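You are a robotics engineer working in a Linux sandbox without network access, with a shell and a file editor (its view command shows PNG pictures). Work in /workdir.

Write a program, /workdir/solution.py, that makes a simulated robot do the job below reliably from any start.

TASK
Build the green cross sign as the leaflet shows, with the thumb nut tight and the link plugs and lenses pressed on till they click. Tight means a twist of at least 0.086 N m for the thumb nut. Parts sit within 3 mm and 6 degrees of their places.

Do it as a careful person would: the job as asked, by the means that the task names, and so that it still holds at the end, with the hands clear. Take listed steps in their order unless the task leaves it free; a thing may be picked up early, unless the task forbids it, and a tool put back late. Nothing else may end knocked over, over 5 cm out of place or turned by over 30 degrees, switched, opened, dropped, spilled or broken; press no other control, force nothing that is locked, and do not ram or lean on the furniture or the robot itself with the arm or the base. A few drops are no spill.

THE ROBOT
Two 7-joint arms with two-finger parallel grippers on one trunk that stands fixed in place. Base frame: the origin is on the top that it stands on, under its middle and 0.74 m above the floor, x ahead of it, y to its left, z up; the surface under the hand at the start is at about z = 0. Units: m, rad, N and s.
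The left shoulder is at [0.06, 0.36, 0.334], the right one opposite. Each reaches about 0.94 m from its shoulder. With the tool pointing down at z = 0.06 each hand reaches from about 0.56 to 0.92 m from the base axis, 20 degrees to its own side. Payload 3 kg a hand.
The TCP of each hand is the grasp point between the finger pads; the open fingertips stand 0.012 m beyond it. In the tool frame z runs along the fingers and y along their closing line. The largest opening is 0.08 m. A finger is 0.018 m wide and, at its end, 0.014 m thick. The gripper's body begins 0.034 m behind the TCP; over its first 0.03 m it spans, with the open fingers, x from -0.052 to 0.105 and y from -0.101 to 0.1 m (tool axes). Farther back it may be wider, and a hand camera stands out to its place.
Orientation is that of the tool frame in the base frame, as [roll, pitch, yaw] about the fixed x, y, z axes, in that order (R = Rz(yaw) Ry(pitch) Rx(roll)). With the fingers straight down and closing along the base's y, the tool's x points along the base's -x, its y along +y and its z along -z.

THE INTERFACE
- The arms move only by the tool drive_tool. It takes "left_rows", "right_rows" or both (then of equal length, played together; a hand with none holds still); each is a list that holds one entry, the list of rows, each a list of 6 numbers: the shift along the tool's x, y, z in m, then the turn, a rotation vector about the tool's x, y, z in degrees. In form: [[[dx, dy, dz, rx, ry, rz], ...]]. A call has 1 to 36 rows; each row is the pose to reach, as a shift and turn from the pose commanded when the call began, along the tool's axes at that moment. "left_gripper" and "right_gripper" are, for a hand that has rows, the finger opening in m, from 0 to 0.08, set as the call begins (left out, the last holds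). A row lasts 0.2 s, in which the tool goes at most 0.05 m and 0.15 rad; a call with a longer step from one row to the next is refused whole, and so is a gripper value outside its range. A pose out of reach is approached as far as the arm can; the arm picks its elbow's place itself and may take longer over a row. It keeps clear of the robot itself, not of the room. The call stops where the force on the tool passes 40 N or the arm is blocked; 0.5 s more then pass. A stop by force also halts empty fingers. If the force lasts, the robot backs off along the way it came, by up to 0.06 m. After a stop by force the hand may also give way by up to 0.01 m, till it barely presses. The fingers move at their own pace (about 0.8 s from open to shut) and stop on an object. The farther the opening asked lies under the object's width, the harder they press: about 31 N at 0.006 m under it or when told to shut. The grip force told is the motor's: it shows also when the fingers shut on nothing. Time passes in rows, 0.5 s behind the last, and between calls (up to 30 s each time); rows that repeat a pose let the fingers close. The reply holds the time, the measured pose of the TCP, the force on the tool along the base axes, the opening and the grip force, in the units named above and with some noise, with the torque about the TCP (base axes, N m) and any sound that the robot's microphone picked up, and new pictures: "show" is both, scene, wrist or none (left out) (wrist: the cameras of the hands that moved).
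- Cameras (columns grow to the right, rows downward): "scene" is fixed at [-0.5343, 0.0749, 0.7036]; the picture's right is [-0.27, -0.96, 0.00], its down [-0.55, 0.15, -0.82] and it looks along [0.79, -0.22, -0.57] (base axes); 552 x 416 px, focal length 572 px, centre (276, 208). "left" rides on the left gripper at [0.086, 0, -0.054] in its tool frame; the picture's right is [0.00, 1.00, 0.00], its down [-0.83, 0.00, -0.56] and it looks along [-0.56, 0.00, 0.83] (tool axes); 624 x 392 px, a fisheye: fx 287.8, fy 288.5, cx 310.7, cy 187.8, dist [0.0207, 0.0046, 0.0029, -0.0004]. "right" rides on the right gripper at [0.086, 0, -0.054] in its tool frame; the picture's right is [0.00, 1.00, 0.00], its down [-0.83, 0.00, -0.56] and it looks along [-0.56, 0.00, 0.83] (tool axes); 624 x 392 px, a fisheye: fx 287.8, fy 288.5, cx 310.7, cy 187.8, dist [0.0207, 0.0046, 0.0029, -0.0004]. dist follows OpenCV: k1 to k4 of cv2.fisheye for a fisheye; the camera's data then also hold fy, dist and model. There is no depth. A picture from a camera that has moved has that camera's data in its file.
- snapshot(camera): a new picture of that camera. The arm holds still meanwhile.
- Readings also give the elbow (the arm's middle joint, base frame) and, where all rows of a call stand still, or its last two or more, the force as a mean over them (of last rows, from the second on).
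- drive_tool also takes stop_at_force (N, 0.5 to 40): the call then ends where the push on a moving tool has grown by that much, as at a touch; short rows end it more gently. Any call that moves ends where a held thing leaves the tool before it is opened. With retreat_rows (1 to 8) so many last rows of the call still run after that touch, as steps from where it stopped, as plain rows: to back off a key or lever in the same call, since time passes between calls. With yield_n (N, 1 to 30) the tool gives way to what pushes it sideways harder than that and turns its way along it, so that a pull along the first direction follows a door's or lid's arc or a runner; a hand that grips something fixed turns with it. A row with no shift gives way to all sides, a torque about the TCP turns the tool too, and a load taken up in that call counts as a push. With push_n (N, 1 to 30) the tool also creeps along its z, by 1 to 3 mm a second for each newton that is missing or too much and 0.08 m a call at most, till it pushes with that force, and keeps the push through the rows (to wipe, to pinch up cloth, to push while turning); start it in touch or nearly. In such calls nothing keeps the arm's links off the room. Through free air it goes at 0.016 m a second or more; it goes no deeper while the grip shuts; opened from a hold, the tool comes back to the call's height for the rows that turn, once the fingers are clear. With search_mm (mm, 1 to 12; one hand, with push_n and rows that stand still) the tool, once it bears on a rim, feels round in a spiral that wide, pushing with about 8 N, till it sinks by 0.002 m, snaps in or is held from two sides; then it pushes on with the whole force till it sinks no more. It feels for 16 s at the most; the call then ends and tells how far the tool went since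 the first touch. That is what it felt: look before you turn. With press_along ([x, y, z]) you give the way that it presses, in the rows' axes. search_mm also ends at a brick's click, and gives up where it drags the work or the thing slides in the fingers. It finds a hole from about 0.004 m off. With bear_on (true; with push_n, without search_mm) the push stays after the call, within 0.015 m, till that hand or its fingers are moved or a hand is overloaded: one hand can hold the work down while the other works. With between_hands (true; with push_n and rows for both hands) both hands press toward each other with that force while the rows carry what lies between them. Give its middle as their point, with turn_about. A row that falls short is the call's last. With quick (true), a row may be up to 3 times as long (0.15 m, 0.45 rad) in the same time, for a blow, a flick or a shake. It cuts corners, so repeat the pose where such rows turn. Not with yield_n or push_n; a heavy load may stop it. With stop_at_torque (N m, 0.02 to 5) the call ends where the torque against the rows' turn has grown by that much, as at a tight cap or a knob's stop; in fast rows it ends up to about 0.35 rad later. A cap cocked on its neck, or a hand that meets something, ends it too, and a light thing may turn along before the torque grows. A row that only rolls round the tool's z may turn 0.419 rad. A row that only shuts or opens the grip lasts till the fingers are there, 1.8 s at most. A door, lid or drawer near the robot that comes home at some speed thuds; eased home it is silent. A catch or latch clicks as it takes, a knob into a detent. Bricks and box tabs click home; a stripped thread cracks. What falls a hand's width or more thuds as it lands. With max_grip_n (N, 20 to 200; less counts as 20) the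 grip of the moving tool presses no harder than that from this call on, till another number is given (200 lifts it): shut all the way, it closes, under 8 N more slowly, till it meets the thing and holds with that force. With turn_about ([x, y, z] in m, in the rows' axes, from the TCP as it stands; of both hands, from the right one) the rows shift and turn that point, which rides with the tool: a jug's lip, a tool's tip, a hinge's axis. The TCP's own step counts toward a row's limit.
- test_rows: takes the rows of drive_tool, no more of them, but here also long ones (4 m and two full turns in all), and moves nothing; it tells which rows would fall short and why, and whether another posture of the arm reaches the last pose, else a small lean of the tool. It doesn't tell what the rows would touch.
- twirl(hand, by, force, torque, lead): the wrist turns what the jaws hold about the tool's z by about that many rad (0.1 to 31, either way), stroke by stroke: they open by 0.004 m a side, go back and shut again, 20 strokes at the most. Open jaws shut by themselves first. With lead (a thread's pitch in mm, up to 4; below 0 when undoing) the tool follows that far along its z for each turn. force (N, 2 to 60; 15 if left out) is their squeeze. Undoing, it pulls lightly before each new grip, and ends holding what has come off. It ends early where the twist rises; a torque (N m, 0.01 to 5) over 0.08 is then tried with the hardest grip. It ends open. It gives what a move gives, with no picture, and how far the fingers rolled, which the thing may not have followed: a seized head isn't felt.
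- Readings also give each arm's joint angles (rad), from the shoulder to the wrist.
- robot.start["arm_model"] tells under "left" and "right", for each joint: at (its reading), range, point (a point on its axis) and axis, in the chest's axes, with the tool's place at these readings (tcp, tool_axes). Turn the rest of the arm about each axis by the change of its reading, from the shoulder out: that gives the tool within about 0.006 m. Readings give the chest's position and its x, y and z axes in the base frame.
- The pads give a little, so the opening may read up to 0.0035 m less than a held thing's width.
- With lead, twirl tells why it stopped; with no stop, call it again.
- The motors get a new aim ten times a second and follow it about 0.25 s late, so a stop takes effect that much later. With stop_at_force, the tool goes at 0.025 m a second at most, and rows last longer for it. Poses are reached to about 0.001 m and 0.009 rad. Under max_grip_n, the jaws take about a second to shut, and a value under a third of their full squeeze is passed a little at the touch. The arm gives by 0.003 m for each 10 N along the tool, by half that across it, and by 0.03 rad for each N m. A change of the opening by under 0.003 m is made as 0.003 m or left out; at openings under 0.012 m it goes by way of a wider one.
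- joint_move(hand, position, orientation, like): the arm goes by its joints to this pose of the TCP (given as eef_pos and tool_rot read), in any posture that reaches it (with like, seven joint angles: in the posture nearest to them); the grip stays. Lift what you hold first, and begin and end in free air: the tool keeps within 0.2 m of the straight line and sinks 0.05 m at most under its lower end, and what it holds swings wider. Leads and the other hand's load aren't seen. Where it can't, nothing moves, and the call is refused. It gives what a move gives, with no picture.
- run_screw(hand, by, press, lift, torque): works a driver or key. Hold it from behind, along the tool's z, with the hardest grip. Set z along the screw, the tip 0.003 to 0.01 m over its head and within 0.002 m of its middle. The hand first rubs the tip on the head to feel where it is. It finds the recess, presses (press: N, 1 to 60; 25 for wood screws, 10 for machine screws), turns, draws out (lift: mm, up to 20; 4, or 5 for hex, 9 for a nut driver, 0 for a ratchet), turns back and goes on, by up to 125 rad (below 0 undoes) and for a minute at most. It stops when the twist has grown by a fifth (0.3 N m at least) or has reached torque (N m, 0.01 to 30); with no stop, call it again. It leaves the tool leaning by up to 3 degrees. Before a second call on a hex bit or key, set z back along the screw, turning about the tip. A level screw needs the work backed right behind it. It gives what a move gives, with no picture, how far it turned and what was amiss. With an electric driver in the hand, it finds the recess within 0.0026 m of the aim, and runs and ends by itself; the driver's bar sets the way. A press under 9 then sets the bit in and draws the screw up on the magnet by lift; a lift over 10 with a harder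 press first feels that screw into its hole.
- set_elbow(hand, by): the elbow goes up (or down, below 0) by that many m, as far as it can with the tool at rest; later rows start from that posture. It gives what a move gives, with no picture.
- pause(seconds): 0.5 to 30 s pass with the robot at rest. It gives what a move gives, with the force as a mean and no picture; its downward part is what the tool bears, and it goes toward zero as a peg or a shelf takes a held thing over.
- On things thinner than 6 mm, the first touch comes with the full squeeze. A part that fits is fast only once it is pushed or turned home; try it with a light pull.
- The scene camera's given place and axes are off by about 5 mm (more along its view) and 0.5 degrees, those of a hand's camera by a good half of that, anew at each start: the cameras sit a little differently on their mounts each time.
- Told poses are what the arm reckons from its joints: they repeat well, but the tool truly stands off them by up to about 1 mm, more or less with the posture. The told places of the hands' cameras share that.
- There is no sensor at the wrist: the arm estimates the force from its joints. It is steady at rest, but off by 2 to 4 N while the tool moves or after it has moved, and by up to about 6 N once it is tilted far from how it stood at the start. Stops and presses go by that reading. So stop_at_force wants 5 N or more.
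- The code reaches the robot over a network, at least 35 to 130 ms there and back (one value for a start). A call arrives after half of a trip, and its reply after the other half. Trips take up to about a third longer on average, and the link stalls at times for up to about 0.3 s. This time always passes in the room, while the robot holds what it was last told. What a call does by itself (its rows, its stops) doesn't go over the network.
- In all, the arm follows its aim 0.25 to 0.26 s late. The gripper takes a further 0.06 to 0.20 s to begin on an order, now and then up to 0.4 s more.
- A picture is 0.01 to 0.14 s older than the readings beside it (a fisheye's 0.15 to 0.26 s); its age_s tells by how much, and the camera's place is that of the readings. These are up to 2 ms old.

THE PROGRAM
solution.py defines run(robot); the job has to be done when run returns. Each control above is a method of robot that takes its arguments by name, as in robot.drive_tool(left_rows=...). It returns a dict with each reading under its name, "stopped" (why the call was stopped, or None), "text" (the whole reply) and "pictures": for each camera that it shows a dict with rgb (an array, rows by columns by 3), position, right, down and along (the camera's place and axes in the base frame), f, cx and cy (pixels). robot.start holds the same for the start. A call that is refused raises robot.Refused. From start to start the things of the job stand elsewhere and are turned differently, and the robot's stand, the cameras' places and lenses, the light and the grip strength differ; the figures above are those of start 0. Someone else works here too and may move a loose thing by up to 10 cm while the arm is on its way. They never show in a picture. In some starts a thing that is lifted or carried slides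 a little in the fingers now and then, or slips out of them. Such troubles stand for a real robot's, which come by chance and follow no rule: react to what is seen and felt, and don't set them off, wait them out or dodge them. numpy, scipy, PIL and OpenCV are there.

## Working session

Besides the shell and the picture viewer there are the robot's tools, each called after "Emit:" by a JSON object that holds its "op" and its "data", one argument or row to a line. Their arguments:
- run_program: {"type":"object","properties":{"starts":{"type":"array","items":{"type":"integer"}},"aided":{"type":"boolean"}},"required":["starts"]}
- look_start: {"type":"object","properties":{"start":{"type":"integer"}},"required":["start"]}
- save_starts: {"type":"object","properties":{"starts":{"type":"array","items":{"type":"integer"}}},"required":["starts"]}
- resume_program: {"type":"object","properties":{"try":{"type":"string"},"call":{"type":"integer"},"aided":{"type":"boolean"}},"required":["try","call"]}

Start 0 reads:
clock: 0.0
left_eef_pos: [0.4824, -0.0518, 0.2567]
left_tool_rot: [3.141, 0.0, 3.141]
left_ft_force: [0.0, 0.0, 0.0]
left_moment: [0.0, 0.0, 0.0]
left_width: 0.0799
left_grasp_force: 0.1
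left_joint angles: [0.698, 0.202, 0.077, 2.009, -0.019, 0.93, 0.785]
left_elbow: [0.166, 0.2622, 0.6269]
right_eef_pos: [0.4229, -0.5217, 0.2979]
right_tool_rot: [3.141, 0.0, -3.14]
right_ft_force: [0.0, 0.0, 0.0]
right_moment: [0.0, 0.0, 0.0]
right_width: 0.0799
right_grasp_force: 0.1
right_joint angles: [-0.417, -0.419, -0.002, 2.597, -0.002, 0.963, -0.419]
right_elbow: [0.012, -0.3389, 0.6559]
chest position: [-0.0, -0.0, 0.3341]
chest axes: [[1.0, 0.0, 0.0], [0.0, 1.0, 0.0], [0.0, 0.0, 1.0]]
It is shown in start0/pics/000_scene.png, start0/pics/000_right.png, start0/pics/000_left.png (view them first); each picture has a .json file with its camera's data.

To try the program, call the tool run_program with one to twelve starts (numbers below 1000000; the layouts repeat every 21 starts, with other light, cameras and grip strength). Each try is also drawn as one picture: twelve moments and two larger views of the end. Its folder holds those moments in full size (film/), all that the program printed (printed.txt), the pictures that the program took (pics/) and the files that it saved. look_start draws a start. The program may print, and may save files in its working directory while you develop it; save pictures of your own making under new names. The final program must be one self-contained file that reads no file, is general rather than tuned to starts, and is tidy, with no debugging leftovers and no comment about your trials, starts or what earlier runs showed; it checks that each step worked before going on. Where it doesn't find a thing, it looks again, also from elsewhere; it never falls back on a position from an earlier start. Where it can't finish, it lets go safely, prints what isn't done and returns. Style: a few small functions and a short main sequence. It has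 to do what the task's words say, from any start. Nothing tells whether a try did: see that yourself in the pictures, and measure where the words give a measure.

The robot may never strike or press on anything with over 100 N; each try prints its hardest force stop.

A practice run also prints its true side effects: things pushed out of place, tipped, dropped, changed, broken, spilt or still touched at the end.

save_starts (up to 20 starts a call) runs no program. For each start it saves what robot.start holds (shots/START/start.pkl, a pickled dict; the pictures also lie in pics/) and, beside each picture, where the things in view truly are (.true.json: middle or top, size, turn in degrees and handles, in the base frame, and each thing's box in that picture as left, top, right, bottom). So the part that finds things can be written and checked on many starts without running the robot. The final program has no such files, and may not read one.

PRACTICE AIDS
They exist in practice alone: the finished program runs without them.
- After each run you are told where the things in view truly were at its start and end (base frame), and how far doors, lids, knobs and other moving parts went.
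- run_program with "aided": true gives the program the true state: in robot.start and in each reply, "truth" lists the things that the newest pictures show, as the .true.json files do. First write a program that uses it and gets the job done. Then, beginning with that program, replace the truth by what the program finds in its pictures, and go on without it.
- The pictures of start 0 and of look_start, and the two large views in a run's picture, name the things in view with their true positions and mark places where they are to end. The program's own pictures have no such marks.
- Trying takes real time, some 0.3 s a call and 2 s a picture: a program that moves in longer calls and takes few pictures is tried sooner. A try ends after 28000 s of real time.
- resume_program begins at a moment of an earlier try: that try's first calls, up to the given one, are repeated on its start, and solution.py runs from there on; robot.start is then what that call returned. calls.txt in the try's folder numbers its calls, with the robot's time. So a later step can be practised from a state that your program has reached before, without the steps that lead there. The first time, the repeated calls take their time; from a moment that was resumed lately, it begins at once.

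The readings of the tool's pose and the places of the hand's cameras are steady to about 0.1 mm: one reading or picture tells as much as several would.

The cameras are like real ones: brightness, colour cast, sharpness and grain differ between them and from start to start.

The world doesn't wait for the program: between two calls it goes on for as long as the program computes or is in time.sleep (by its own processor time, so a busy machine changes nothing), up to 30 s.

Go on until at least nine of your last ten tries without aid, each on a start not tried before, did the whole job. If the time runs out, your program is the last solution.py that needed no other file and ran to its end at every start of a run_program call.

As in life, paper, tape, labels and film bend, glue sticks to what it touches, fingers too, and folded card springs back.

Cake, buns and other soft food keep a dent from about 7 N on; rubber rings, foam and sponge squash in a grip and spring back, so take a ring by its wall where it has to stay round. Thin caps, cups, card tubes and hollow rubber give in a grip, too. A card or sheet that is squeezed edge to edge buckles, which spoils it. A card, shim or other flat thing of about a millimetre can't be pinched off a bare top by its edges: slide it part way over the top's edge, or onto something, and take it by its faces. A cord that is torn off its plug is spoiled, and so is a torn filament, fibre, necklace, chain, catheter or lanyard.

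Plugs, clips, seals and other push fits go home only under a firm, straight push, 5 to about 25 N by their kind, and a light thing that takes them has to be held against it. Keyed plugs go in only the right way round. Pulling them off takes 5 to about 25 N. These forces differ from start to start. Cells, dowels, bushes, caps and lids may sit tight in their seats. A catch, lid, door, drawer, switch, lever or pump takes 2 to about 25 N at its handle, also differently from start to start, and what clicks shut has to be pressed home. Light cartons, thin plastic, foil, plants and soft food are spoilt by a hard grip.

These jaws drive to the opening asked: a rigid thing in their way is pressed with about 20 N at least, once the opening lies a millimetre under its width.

```bash
cd /workdir; ls -laR . | head -50; cat start0/pics/*.json; nproc; python3 -V
```

```text
.:
total 16
drwxr-xr-x  4 agent agent 4096 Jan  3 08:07 .
drwxr-xr-x 22 root  root  4096 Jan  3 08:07 ..
drwxr-xr-x  2 agent agent 4096 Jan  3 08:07 pics
drwxr-xr-x  3 agent agent 4096 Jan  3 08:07 start0

./pics:
total 8
drwxr-xr-x 2 agent agent 4096 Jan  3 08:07 .
drwxr-xr-x 4 agent agent 4096 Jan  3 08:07 ..

./start0:
total 12
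drwxr-xr-x 3 agent agent 4096 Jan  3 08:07 .
drwxr-xr-x 4 agent agent 4096 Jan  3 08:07 ..
drwxr-xr-x 2 agent agent 4096 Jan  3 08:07 pics

./start0/pics:
total 1132
drwxr-xr-x 2 agent agent   4096 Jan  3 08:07 .
drwxr-xr-x 3 agent agent   4096 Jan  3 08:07 ..
-rw-r--r-- 1 agent agent    272 Jan  1  1970 000_left.json
-rw-r--r-- 1 agent agent 360687 Jan  1  1970 000_left.png
-rw-r--r-- 1 agent agent    274 Jan  1  1970 000_right.json
-rw-r--r-- 1 agent agent 385140 Jan  1  1970 000_right.png
-rw-r--r-- 1 agent agent    199 Jan  1  1970 000_scene.json
-rw-r--r-- 1 agent agent 383152 Jan  1  1970 000_scene.png
{"position": [0.3973, -0.0514, 0.3117], "right": [-0.0006, 1.0, -0.002], "down": [0.8263, 0.0016, 0.5632], "along": [0.5632, -0.0014, -0.8263], "f": 287.8, "cx": 310.7, "cy": 187.8, "fy": 288.5, "dist": [0.0207, 0.0046, 0.0029, -0.0004], "model": "fisheye", "age_s": 0.25}{"position": [0.3354, -0.5222, 0.3517], "right": [-0.0027, 1.0, -0.0027], "down": [0.8271, 0.0038, 0.5622], "along": [0.5622, -0.0007, -0.8271], "f": 287.8, "cx": 310.7, "cy": 187.8, "fy": 288.5, "dist": [0.0207, 0.0046, 0.0029, -0.0004], "model": "fisheye", "age_s": 0.214}{"position": [-0.5343, 0.0749, 0.7036], "right": [-0.2693, -0.9631, 0.0], "down": [-0.5472, 0.153, -0.8229], "along": [0.7925, -0.2216, -0.5682], "f": 571.5, "cx": 276.0, "cy": 208.0, "age_s": 0.027}2
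Python 3.13.15
```

View /workdir/start0/pics/000_scene.png

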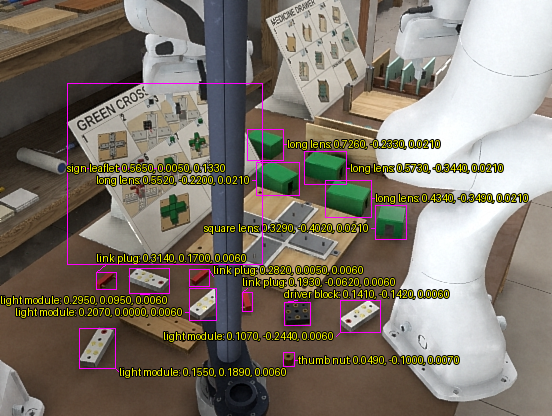

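View /workdir/start0/pics/000_right.png

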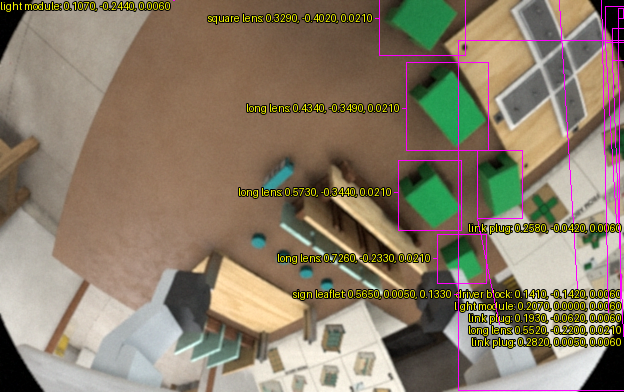

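View /workdir/start0/pics/000_left.png

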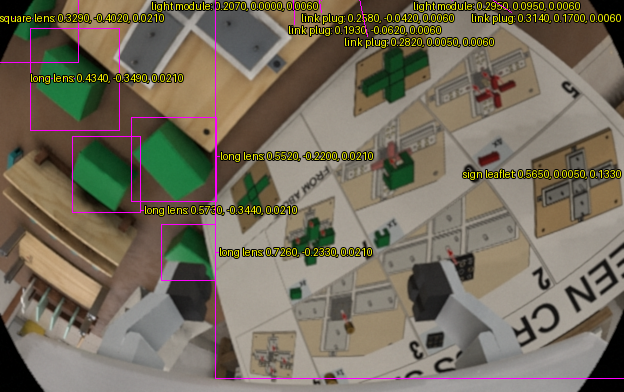

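Emit:
{"op": "save_starts", "data": {
  "starts": [0,1,2,3,4,5,6,7,8,9,10,11,12,13,14,15,16,17,18,19]
}}

```text
shots/0: start.pkl, pics/000_scene.true.json, pics/000_right.true.json, pics/000_left.true.json
shots/1: start.pkl, pics/000_scene.true.json, pics/000_right.true.json, pics/000_left.true.json
shots/2: start.pkl, pics/000_scene.true.json, pics/000_right.true.json, pics/000_left.true.json
shots/3: start.pkl, pics/000_scene.true.json, pics/000_right.true.json, pics/000_left.true.json
shots/4: start.pkl, pics/000_scene.true.json, pics/000_right.true.json, pics/000_left.true.json
shots/5: start.pkl, pics/000_scene.true.json, pics/000_right.true.json, pics/000_left.true.json
shots/6: start.pkl, pics/000_scene.true.json, pics/000_right.true.json, pics/000_left.true.json
shots/7: start.pkl, pics/000_scene.true.json, pics/000_right.true.json, pics/000_left.true.json
shots/8: start.pkl, pics/000_scene.true.json, pics/000_right.true.json, pics/000_left.true.json
shots/9: start.pkl, pics/000_scene.true.json, pics/000_right.true.json, pics/000_left.true.json
shots/10: start.pkl, pics/000_scene.true.json, pics/000_right.true.json, pics/000_left.true.json
shots/11: start.pkl, pics/000_scene.true.json, pics/000_right.true.json, pics/000_left.true.json
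shots/12: start.pkl, pics/000_scene.true.json, pics/000_right.true.json, pics/000_left.true.json
shots/13: start.pkl, pics/000_scene.true.json, pics/000_right.true.json, pics/000_left.true.json
shots/14: start.pkl, pics/000_scene.true.json, pics/000_right.true.json, pics/000_left.true.json
shots/15: start.pkl, pics/000_scene.true.json, pics/000_right.true.json, pics/000_left.true.json
shots/16: start.pkl, pics/000_scene.true.json, pics/000_right.true.json, pics/000_left.true.json
shots/17: start.pkl, pics/000_scene.true.json, pics/000_right.true.json, pics/000_left.true.json
shots/18: start.pkl, pics/000_scene.true.json, pics/000_right.true.json, pics/000_left.true.json
shots/19: start.pkl, pics/000_scene.true.json, pics/000_right.true.json, pics/000_left.true.json
```

Emit:
{"op": "look_start", "data": {
  "start": 1
}}

```text
clock: 0.0
left_eef_pos: [0.5196, 0.0427, 0.2677]
left_tool_rot: [-3.142, 0.0, 3.142]
left_ft_force: [0.0, 0.0, 0.0]
left_moment: [0.0, 0.0, 0.0]
left_width: 0.08
left_grasp_force: 0.1
left_joint angles: [0.534, 0.103, 0.072, 2.115, -0.009, 0.923, 0.611]
left_elbow: [0.1548, 0.2971, 0.64]
right_eef_pos: [0.563, -0.4036, 0.2596]
right_tool_rot: [3.142, 0.002, 3.14]
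right_ft_force: [0.0, 0.0, 0.0]
right_moment: [0.0, 0.0, 0.0]
right_width: 0.08
right_grasp_force: 0.2
right_joint angles: [-0.086, -0.037, 0.0, 2.314, 0.0, 0.864, -0.086]
right_elbow: [0.1309, -0.3661, 0.6528]
chest position: [0.0, -0.0, 0.334]
chest axes: [[1.0, 0.0, 0.0], [0.0, 1.0, 0.0], [0.0, 0.0, 1.0]]
pictures: runs/002_start1/pics/000_scene.png, runs/002_start1/pics/000_right.png, runs/002_start1/pics/000_left.png
```

```bash
cd /workdir; ls shots/0 shots/0/pics; cat shots/0/pics/000_scene.true.json; echo; cat shots/0/pics/000_left.true.json; python3 -c "
import pickle
d=pickle.load(open('shots/0/start.pkl','rb'))
for k,v in d.items():
    if k!='pictures': print(k,':',v)
for k,v in d['pictures'].items():
    print(k,{a:(b if a!='rgb' else b.shape) for a,b in v.items()})
"; pip list 2>/dev/null
```

```text
shots/0:
pics
start.pkl

shots/0/pics:
000_left.json
000_left.png
000_left.true.json
000_right.json
000_right.png
000_right.true.json
000_scene.json
000_scene.png
000_scene.true.json
{"time_s": 0.0, "things": [{"name": "driver block", "centre": [0.141, -0.142, 0.006], "size": [0.04, 0.04, 0.012], "yaw": 80.0, "tilt": 0, "foot_top_z": [0.0, 0.012], "box": [284, 302, 310, 325]}, {"name": "light module", "centre": [0.107, -0.244, 0.006], "size": [0.07, 0.026, 0.012], "yaw": -65.0, "tilt": 0, "foot_top_z": [0.0, 0.012], "box": [340, 300, 380, 332]}, {"name": "light module", "centre": [0.295, 0.095, 0.006], "size": [0.07, 0.026, 0.012], "yaw": 48.0, "tilt": 0, "foot_top_z": [0.0, 0.012], "box": [129, 268, 169, 293]}, {"name": "light module", "centre": [0.207, 0.0, 0.006], "size": [0.07, 0.026, 0.012], "yaw": 128.0, "tilt": 0, "foot_top_z": [0.0, 0.012], "box": [189, 288, 216, 320]}, {"name": "light module", "centre": [0.155, 0.189, 0.006], "size": [0.07, 0.026, 0.012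], "yaw": 154.0, "tilt": 0, "foot_top_z": [0.0, 0.012], "box": [79, 328, 115, 368]}, {"name": "thumb nut", "centre": [0.049, -0.1, 0.007], "size": [0.016, 0.016, 0.014], "yaw": 84.0, "tilt": 0, "foot_top_z": [0.0, 0.014], "box": [283, 352, 294, 366]}, {"name": "square lens", "centre": [0.329, -0.402, 0.021], "size": [0.054, 0.054, 0.042], "yaw": -121.0, "tilt": 0, "foot_top_z": [0.0, 0.042], "box": [375, 205, 406, 239]}, {"name": "link plug", "centre": [0.258, -0.042, 0.006], "size": [0.037, 0.012, 0.019], "yaw": -135.0, "tilt": 90, "foot_top_z": [0.0, 0.012]}, {"name": "long lens", "centre": [0.434, -0.349, 0.021], "size": [0.084, 0.054, 0.042], "yaw": 48.0, "tilt": 0, "foot_top_z": [0.0, 0.042], "box": [325, 180, 371, 217]}, {"name": "link plug", "centre": [0.193, -0.062, 0.006], "size": [0.037, 0.012, 0.019], "yaw": -3.0, "tilt": 90, "foot_top_z": [0.0, 0.012], "box": [242, 292, 252, 311]}, {"name": "long lens", "centre": [0.573, -0.344, 0.021], "size": [0.084, 0.054, 0.042], "yaw": 46.0, "tilt": 0, "foot_top_z": [0.0, 0.042], "box": [304, 151, 346, 184]}, {"name": "link plug", "centre": [0.314, 0.17, 0.006], "size": [0.037, 0.012, 0.019], "yaw": 136.0, "tilt": 90, "foot_top_z": [0.0, 0.012], "box": [96, 272, 116, 289]}, {"name": "long lens", "centre": [0.552, -0.22, 0.021], "size": [0.084, 0.054, 0.042], "yaw": 31.0, "tilt": 0, "foot_top_z": [0.0, 0.042], "box": [256, 162, 299, 195]}, {"name": "link plug", "centre": [0.282, 0.005, 0.006], "size": [0.037, 0.012, 0.019], "yaw": -51.0, "tilt": 90, "foot_top_z": [0.0, 0.012], "box": [189, 269, 209, 286]}, {"name": "long lens", "centre": [0.726, -0.233, 0.021], "size": [0.084, 0.054, 0.042], "yaw": -141.0, "tilt": 0, "foot_top_z": [0.0, 0.042], "box": [247, 129, 283, 160]}, {"name": "sign leaflet", "centre": [0.565, 0.005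, 0.133], "size": [0.42, 0.193, 0.265], "yaw": -44.0, "tilt": 0, "foot_top_z": [0.0, 0.265], "box": [67, 83, 262, 264]}]}
{"time_s": 0.0, "things": [{"name": "driver block", "centre": [0.141, -0.142, 0.006], "size": [0.04, 0.04, 0.012], "yaw": 80.0, "tilt": 0, "foot_top_z": [0.0, 0.012]}, {"name": "light module", "centre": [0.107, -0.244, 0.006], "size": [0.07, 0.026, 0.012], "yaw": -65.0, "tilt": 0, "foot_top_z": [0.0, 0.012]}, {"name": "light module", "centre": [0.295, 0.095, 0.006], "size": [0.07, 0.026, 0.012], "yaw": 48.0, "tilt": 0, "foot_top_z": [0.0, 0.012], "box": [413, -102, 491, -23]}, {"name": "light module", "centre": [0.207, 0.0, 0.006], "size": [0.07, 0.026, 0.012], "yaw": 128.0, "tilt": 0, "foot_top_z": [0.0, 0.012], "box": [325, -152, 390, -122]}, {"name": "light module", "centre": [0.155, 0.189, 0.006], "size": [0.07, 0.026, 0.012], "yaw": 154.0, "tilt": 0, "foot_top_z": [0.0, 0.012]}, {"name": "thumb nut", "centre": [0.049, -0.1, 0.007], "size": [0.016, 0.016, 0.014], "yaw": 84.0, "tilt": 0, "foot_top_z": [0.0, 0.014]}, {"name": "square lens", "centre": [0.329, -0.402, 0.021], "size": [0.054, 0.054, 0.042], "yaw": -121.0, "tilt": 0, "foot_top_z": [0.0, 0.042], "box": [-14, -47, 78, 62]}, {"name": "link plug", "centre": [0.258, -0.042, 0.006], "size": [0.037, 0.012, 0.019], "yaw": -135.0, "tilt": 90, "foot_top_z": [0.0, 0.012], "box": [301, -131, 341, -97]}, {"name": "long lens", "centre": [0.434, -0.349, 0.021], "size": [0.084, 0.054, 0.042], "yaw": 48.0, "tilt": 0, "foot_top_z": [0.0, 0.042], "box": [30, 28, 119, 130]}, {"name": "link plug", "centre": [0.193, -0.062, 0.006], "size": [0.037, 0.012, 0.019], "yaw": -3.0, "tilt": 90, "foot_top_z": [0.0, 0.012], "box": [288, -152, 300, -149]}, {"name": "long lens", "centre": [0.573, -0.344, 0.021], "size":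 [0.084, 0.054, 0.042], "yaw": 46.0, "tilt": 0, "foot_top_z": [0.0, 0.042], "box": [72, 136, 140, 212]}, {"name": "link plug", "centre": [0.314, 0.17, 0.006], "size": [0.037, 0.012, 0.019], "yaw": 136.0, "tilt": 90, "foot_top_z": [0.0, 0.012], "box": [487, -52, 536, -4]}, {"name": "long lens", "centre": [0.552, -0.22, 0.021], "size": [0.084, 0.054, 0.042], "yaw": 31.0, "tilt": 0, "foot_top_z": [0.0, 0.042], "box": [131, 117, 216, 201]}, {"name": "link plug", "centre": [0.282, 0.005, 0.006], "size": [0.037, 0.012, 0.019], "yaw": -51.0, "tilt": 90, "foot_top_z": [0.0, 0.012], "box": [344, -109, 391, -72]}, {"name": "long lens", "centre": [0.726, -0.233, 0.021], "size": [0.084, 0.054, 0.042], "yaw": -141.0, "tilt": 0, "foot_top_z": [0.0, 0.042], "box": [161, 224, 215, 280]}, {"name": "sign leaflet", "centre": [0.565, 0.005, 0.133], "size": [0.42, 0.193, 0.265], "yaw": -44.0, "tilt": 0, "foot_top_z": [0.0, 0.265], "box": [215, -25, 636, 378]}]}stopped : None
text : clock: 0.0
left_eef_pos: [0.4824, -0.0518, 0.2567]
left_tool_rot: [3.141, 0.0, 3.141]
left_ft_force: [0.0, 0.0, 0.0]
left_moment: [0.0, 0.0, 0.0]
left_width: 0.0799
left_grasp_force: 0.1
left_joint angles: [0.698, 0.202, 0.077, 2.009, -0.019, 0.93, 0.785]
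left_elbow: [0.166, 0.2622, 0.6269]
right_eef_pos: [0.4229, -0.5217, 0.2979]
right_tool_rot: [3.141, 0.0, -3.14]
right_ft_force: [0.0, 0.0, 0.0]
right_moment: [0.0, 0.0, 0.0]
right_width: 0.0799
right_grasp_force: 0.1
right_joint angles: [-0.417, -0.419, -0.002, 2.597, -0.002, 0.963, -0.419]
right_elbow: [0.012, -0.3389, 0.6559]
chest position: [-0.0, -0.0, 0.3341]
chest axes: [[1.0, 0.0, 0.0], [0.0, 1.0, 0.0], [0.0, 0.0, 1.0]]
clock : 0.0
left_eef_pos : [0.4824, -0.0518, 0.2567]
left_tool_rot : [3.141, 0.0, 3.141]
left_ft_force : [0.0, 0.0, 0.0]
left_moment : [0.0, 0.0, 0.0]
left_width : 0.0799
left_grasp_force : 0.1
left_joint angles : [0.698, 0.202, 0.077, 2.009, -0.019, 0.93, 0.785]
left_elbow : [0.166, 0.2622, 0.6269]
right_eef_pos : [0.4229, -0.5217, 0.2979]
right_tool_rot : [3.141, 0.0, -3.14]
right_ft_force : [0.0, 0.0, 0.0]
right_moment : [0.0, 0.0, 0.0]
right_width : 0.0799
right_grasp_force : 0.1
right_joint angles : [-0.417, -0.419, -0.002, 2.597, -0.002, 0.963, -0.419]
right_elbow : [0.012, -0.3389, 0.6559]
chest position : [-0.0, -0.0, 0.3341]
chest axes : [[1.0, 0.0, 0.0], [0.0, 1.0, 0.0], [0.0, 0.0, 1.0]]
arm_model : {'left': {'at': [0.69831, 0.20298, 0.07732, 2.00818, -0.01955, 0.93061, 0.78522], 'range': [[-2.86234, 2.86234], [-1.72788, 1.72788], [-2.86234, 2.86234], [0.10472, 3.03687], [-2.86234, 2.86234], [-0.57596, 3.12414], [-3.64774, 2.07694]], 'point': [[0.06, 0.36, 0.0], [0.06, 0.36, 0.0], [0.1088, 0.319, 0.3095], [0.1664, 0.2624, 0.293], [0.4202, 0.0108, 0.1299], [0.4202, 0.0108, 0.1299], [0.4824, -0.0515, 0.0229]], 'axis': [[0.0, 0.0, -1.0], [0.6429, 0.766, 0.0], [-0.1545, 0.1297, -0.9795], [0.6989, 0.7151, -0.0156], [-0.5672, 0.5674, 0.5969], [0.7073, 0.707, 0.0001], [-0.0004, 0.0003, 1.0]], 'slides': [False, False, False, False, False, False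, False], 'tcp': [0.4825, -0.0515, -0.0771], 'tool_axes': [[-1.0, 0.0003, -0.0004], [0.0003, 1.0, -0.0003], [0.0004, -0.0003, -1.0]]}, 'right': {'at': [-0.41766, -0.41836, -0.00105, 2.59635, -0.00175, 0.96395, -0.41958], 'range': [[-2.86234, 2.86234], [-1.72788, 1.72788], [-2.86234, 2.86234], [0.10472, 3.03687], [-2.86234, 2.86234], [-0.57596, 3.12414], [-3.64774, 2.07694]], 'point': [[0.06, -0.36, 0.0], [0.06, -0.36, 0.0], [-0.0573, -0.3079, 0.2888], [0.0115, -0.3386, 0.3223], [0.3427, -0.4858, 0.1709], [0.3427, -0.4858, 0.1709], [0.423, -0.5216, 0.0639]], 'axis': [[0.0, 0.0, 1.0], [0.4056, 0.914, 0.0], [-0.3714, 0.1648, 0.9138], [0.4064, 0.9137, 0.0004], [0.7504, -0.3336, -0.5706], [0.4056, 0.9141, -0.001], [-0.0008, -0.0007, -1.0]], 'slides': [False, False, False, False, False, False, False], 'tcp': [0.423, -0.5217, -0.0361], 'tool_axes': [[-1.0, -0.002, 0.0008], [-0.002, 1.0, -0.0007], [-0.0008, -0.0007, -1.0]]}}
scene {'position': array([-0.5343,  0.0749,  0.7036]), 'right': array([-0.2693, -0.9631,  0.    ]), 'down': array([-0.5472,  0.153 , -0.8229]), 'along': array([ 0.7925, -0.2216, -0.5682]), 'f': 571.5, 'cx': 276.0, 'cy': 208.0, 'age_s': 0.027, 'rgb': (416, 552, 3)}
right {'position': array([ 0.3354, -0.5222,  0.3517]), 'right': array([-0.0027,  1.    , -0.0027]), 'down': array([0.8271, 0.0038, 0.5622]), 'along': array([ 5.622e-01, -7.000e-04, -8.271e-01]), 'f': 287.8, 'cx': 310.7, 'cy': 187.8, 'fy': 288.5, 'dist': array([ 0.0207,  0.0046,  0.0029, -0.0004]), 'model': 'fisheye', 'age_s': 0.214, 'rgb': (392, 624, 3)}
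left {'position': array([ 0.3973, -0.0514,  0.3117]), 'right': array([-6.e-04,  1.e+00, -2.e-03]), 'down': array([0.8263, 0.0016, 0.5632]), 'along': array([ 0.5632, -0.0014, -0.8263]), 'f': 287.8, 'cx': 310.7, 'cy': 187.8, 'fy': 288.5, 'dist': array([ 0.0207,  0.0046,  0.0029, -0.0004]), 'model': 'fisheye', 'age_s': 0.25, 'rgb': (392, 624, 3)}
```

View /workdir/runs/002_start1/pics/000_scene.png

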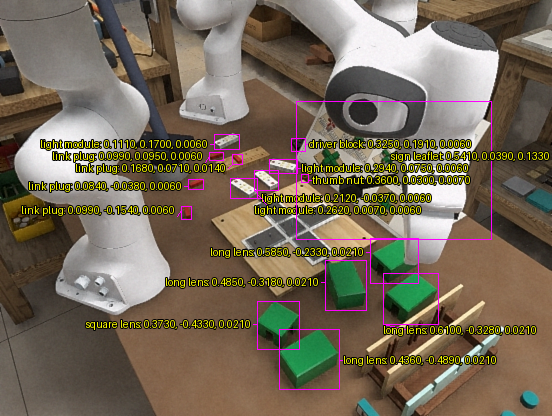

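```bash
cd /workdir; mkdir -p tmp; cat > tmp/mont.py <<'E'
import pickle,numpy as np,cv2,sys
def mont(ims,cols):
    h,w=ims[0].shape[:2]
    rows=(len(ims)+cols-1)//cols
    M=np.zeros((rows*h,cols*w,3),np.uint8)
    for i,im in enumerate(ims):
        M[i//cols*h:i//cols*h+h,i%cols*w:i%cols*w+w]=im
    return M
if __name__=='__main__':
  for cam in ['scene','left','right']:
    for k,rng in enumerate([range(0,9),range(9,20)]):
        ims=[]
        for s in rng:
            d=pickle.load(open(f'shots/{s}/start.pkl','rb'))
            im=d['pictures'][cam]['rgb'][...,::-1].copy()
            cv2.putText(im,str(s),(5,25),0,0.9,(0,255,255),2)
            ims.append(im)
        cv2.imwrite(f'tmp/m_{cam}{k}.png',mont(ims,3))
E
python3 tmp/mont.py; python3 -c "
import pickle,json
for s in range(20):
    d=pickle.load(open(f'shots/{s}/start.pkl','rb'))
    p=d['pictures']['scene']
    print(s,d['left_eef_pos'],d['right_eef_pos'],p['position'],p['along'],p['f'],d['pictures']['left']['f'],d['chest position'], d['arm_model']['left']['point'][0])
"; python3 -c "import cv2,scipy,numpy;print(cv2.__version__,scipy.__version__,numpy.__version__)"; python3 -c "import matplotlib"; python3 -c "import mujoco"
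```

```text
0 [0.4824, -0.0518, 0.2567] [0.4229, -0.5217, 0.2979] [-0.5343  0.0749  0.7036] [ 0.7925 -0.2216 -0.5682] 571.5 287.8 [-0.0, -0.0, 0.3341] [0.06, 0.36, 0.0]
1 [0.5196, 0.0427, 0.2677] [0.563, -0.4036, 0.2596] [ 0.4544 -0.8922  0.7017] [-0.1408  0.7458 -0.6511] 440.9 287.8 [0.0, -0.0, 0.334] [0.06, 0.36, 0.0]
2 [0.5653, -0.1094, 0.3418] [0.3838, -0.5694, 0.2534] [-0.7953 -0.2159  1.5115] [ 0.6125 -0.0401 -0.7895] 571.5 287.8 [-0.0, -0.0001, 0.334] [0.06, 0.36, 0.0]
3 [0.4847, -0.0117, 0.2577] [0.3645, -0.4052, 0.2581] [-0.452   0.1689  0.7031] [ 0.7081 -0.3424 -0.6176] 433.8 287.8 [0.0, -0.0002, 0.334] [0.06, 0.36, 0.0]
4 [0.5883, -0.0163, 0.3091] [0.3717, -0.56, 0.3163] [-0.5112  0.0724  0.7142] [ 0.7424 -0.2733 -0.6117] 548.9 287.8 [0.0001, -0.0001, 0.3339] [0.06, 0.36, 0.0]
5 [0.4821, -0.0506, 0.2548] [0.5099, -0.4693, 0.3398] [-0.4285  0.035   0.672 ] [ 0.7801 -0.2056 -0.5909] 500.8 287.8 [-0.0003, 0.0001, 0.3339] [0.06, 0.36, 0.0]
6 [0.6669, 0.0791, 0.2571] [0.4506, -0.3493, 0.2573] [ 0.3207 -1.0553  0.6657] [ 0.1074  0.8244 -0.5558] 551.7 287.8 [-0.0, 0.0001, 0.3341] [0.06, 0.36, 0.0]
7 [0.5437, -0.0055, 0.2642] [0.3501, -0.4793, 0.3347] [-0.3705  0.1648  0.7824] [ 0.6379 -0.2939 -0.7118] 470.5 287.8 [0.0, 0.0001, 0.334] [0.06, 0.36, 0.0]
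8 [0.589, -0.0848, 0.2794] [0.3136, -0.443, 0.3335] [-0.3972  0.2198  0.6853] [ 0.6286 -0.4622 -0.6255] 495.0 287.8 [0.0001, 0.0001, 0.334] [0.06, 0.36, 0.0]
9 [0.4851, -0.0065, 0.272] [0.4609, -0.4888, 0.3055] [-0.5501  0.0482  1.22  ] [ 0.5686 -0.1898 -0.8004] 571.5 287.8 [0.0001, 0.0, 0.3341] [0.06, 0.36, 0.0]
10 [0.555, 0.0737, 0.2616] [0.4767, -0.4588, 0.2971] [-0.9572  0.2329  1.16  ] [ 0.7601 -0.2062 -0.6162] 571.5 287.8 [-0.0001, -0.0001, 0.334] [0.06, 0.36, 0.0]
11 [0.5343, -0.0741, 0.2885] [0.4118, -0.5601, 0.2671] [-0.5384 -0.0232  0.6694] [ 0.8023 -0.2032 -0.5612] 485.8 287.8 [-0.0001, -0.0001, 0.3341] [0.06, 0.36, 0.0]
12 [0.4849, 0.0255, 0.2789] [0.5112, -0.4413, 0.3069] [-0.8674  0.1961  1.4262] [ 0.6563 -0.1761 -0.7336] 571.5 287.8 [-0.0, 0.0001, 0.3341] [0.06, 0.36, 0.0]
13 [0.6289, 0.0025, 0.3527] [0.3647, -0.3689, 0.3466] [ 0.243  -1.2575  0.9351] [ 0.1004  0.7835 -0.6133] 571.5 287.8 [0.0001, 0.0, 0.3341] [0.06, 0.36, 0.0]
14 [0.4852, -0.0192, 0.3362] [0.4461, -0.4682, 0.3613] [-0.7371  0.1721  0.9537] [ 0.7602 -0.2153 -0.613 ] 571.5 287.8 [0.0001, 0.0001, 0.3341] [0.06, 0.36, 0.0]
15 [0.6579, -0.014, 0.3041] [0.4846, -0.4658, 0.2624] [-0.5026 -0.0867  0.6429] [ 0.836  -0.0963 -0.5402] 522.8 287.8 [0.0001, 0.0002, 0.334] [0.06, 0.36, 0.0]
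16 [0.4776, -0.0866, 0.3468] [0.4166, -0.5271, 0.2702] [-1.2176  0.0918  1.0976] [ 0.8242 -0.1543 -0.5449] 571.5 287.8 [0.0, 0.0, 0.334] [0.06, 0.36, 0.0]
17 [0.6075, -0.082, 0.2697] [0.4072, -0.5508, 0.2573] [-0.5373  0.0205  0.7928] [ 0.7517 -0.1767 -0.6354] 571.5 287.8 [-0.0, -0.0001, 0.334] [0.06, 0.36, 0.0]
18 [0.617, -0.027, 0.3537] [0.2951, -0.4434, 0.3518] [-0.3091  0.3065  1.1719] [ 0.451  -0.3982 -0.7987] 571.5 287.8 [-0.0, -0.0001, 0.3338] [0.06, 0.36, 0.0]
19 [0.6486, -0.0333, 0.2898] [0.389, -0.5517, 0.3264] [-0.4359  0.1909  0.7076] [ 0.726  -0.3127 -0.6125] 519.1 287.8 [-0.0002, -0.0001, 0.3342] [0.06, 0.36, 0.0]
4.12.0 1.16.1 2.3.5Traceback (most recent call last):
  File "<string>", line 1, in <module>
    import matplotlib
ModuleNotFoundError: No module named 'matplotlib'
```

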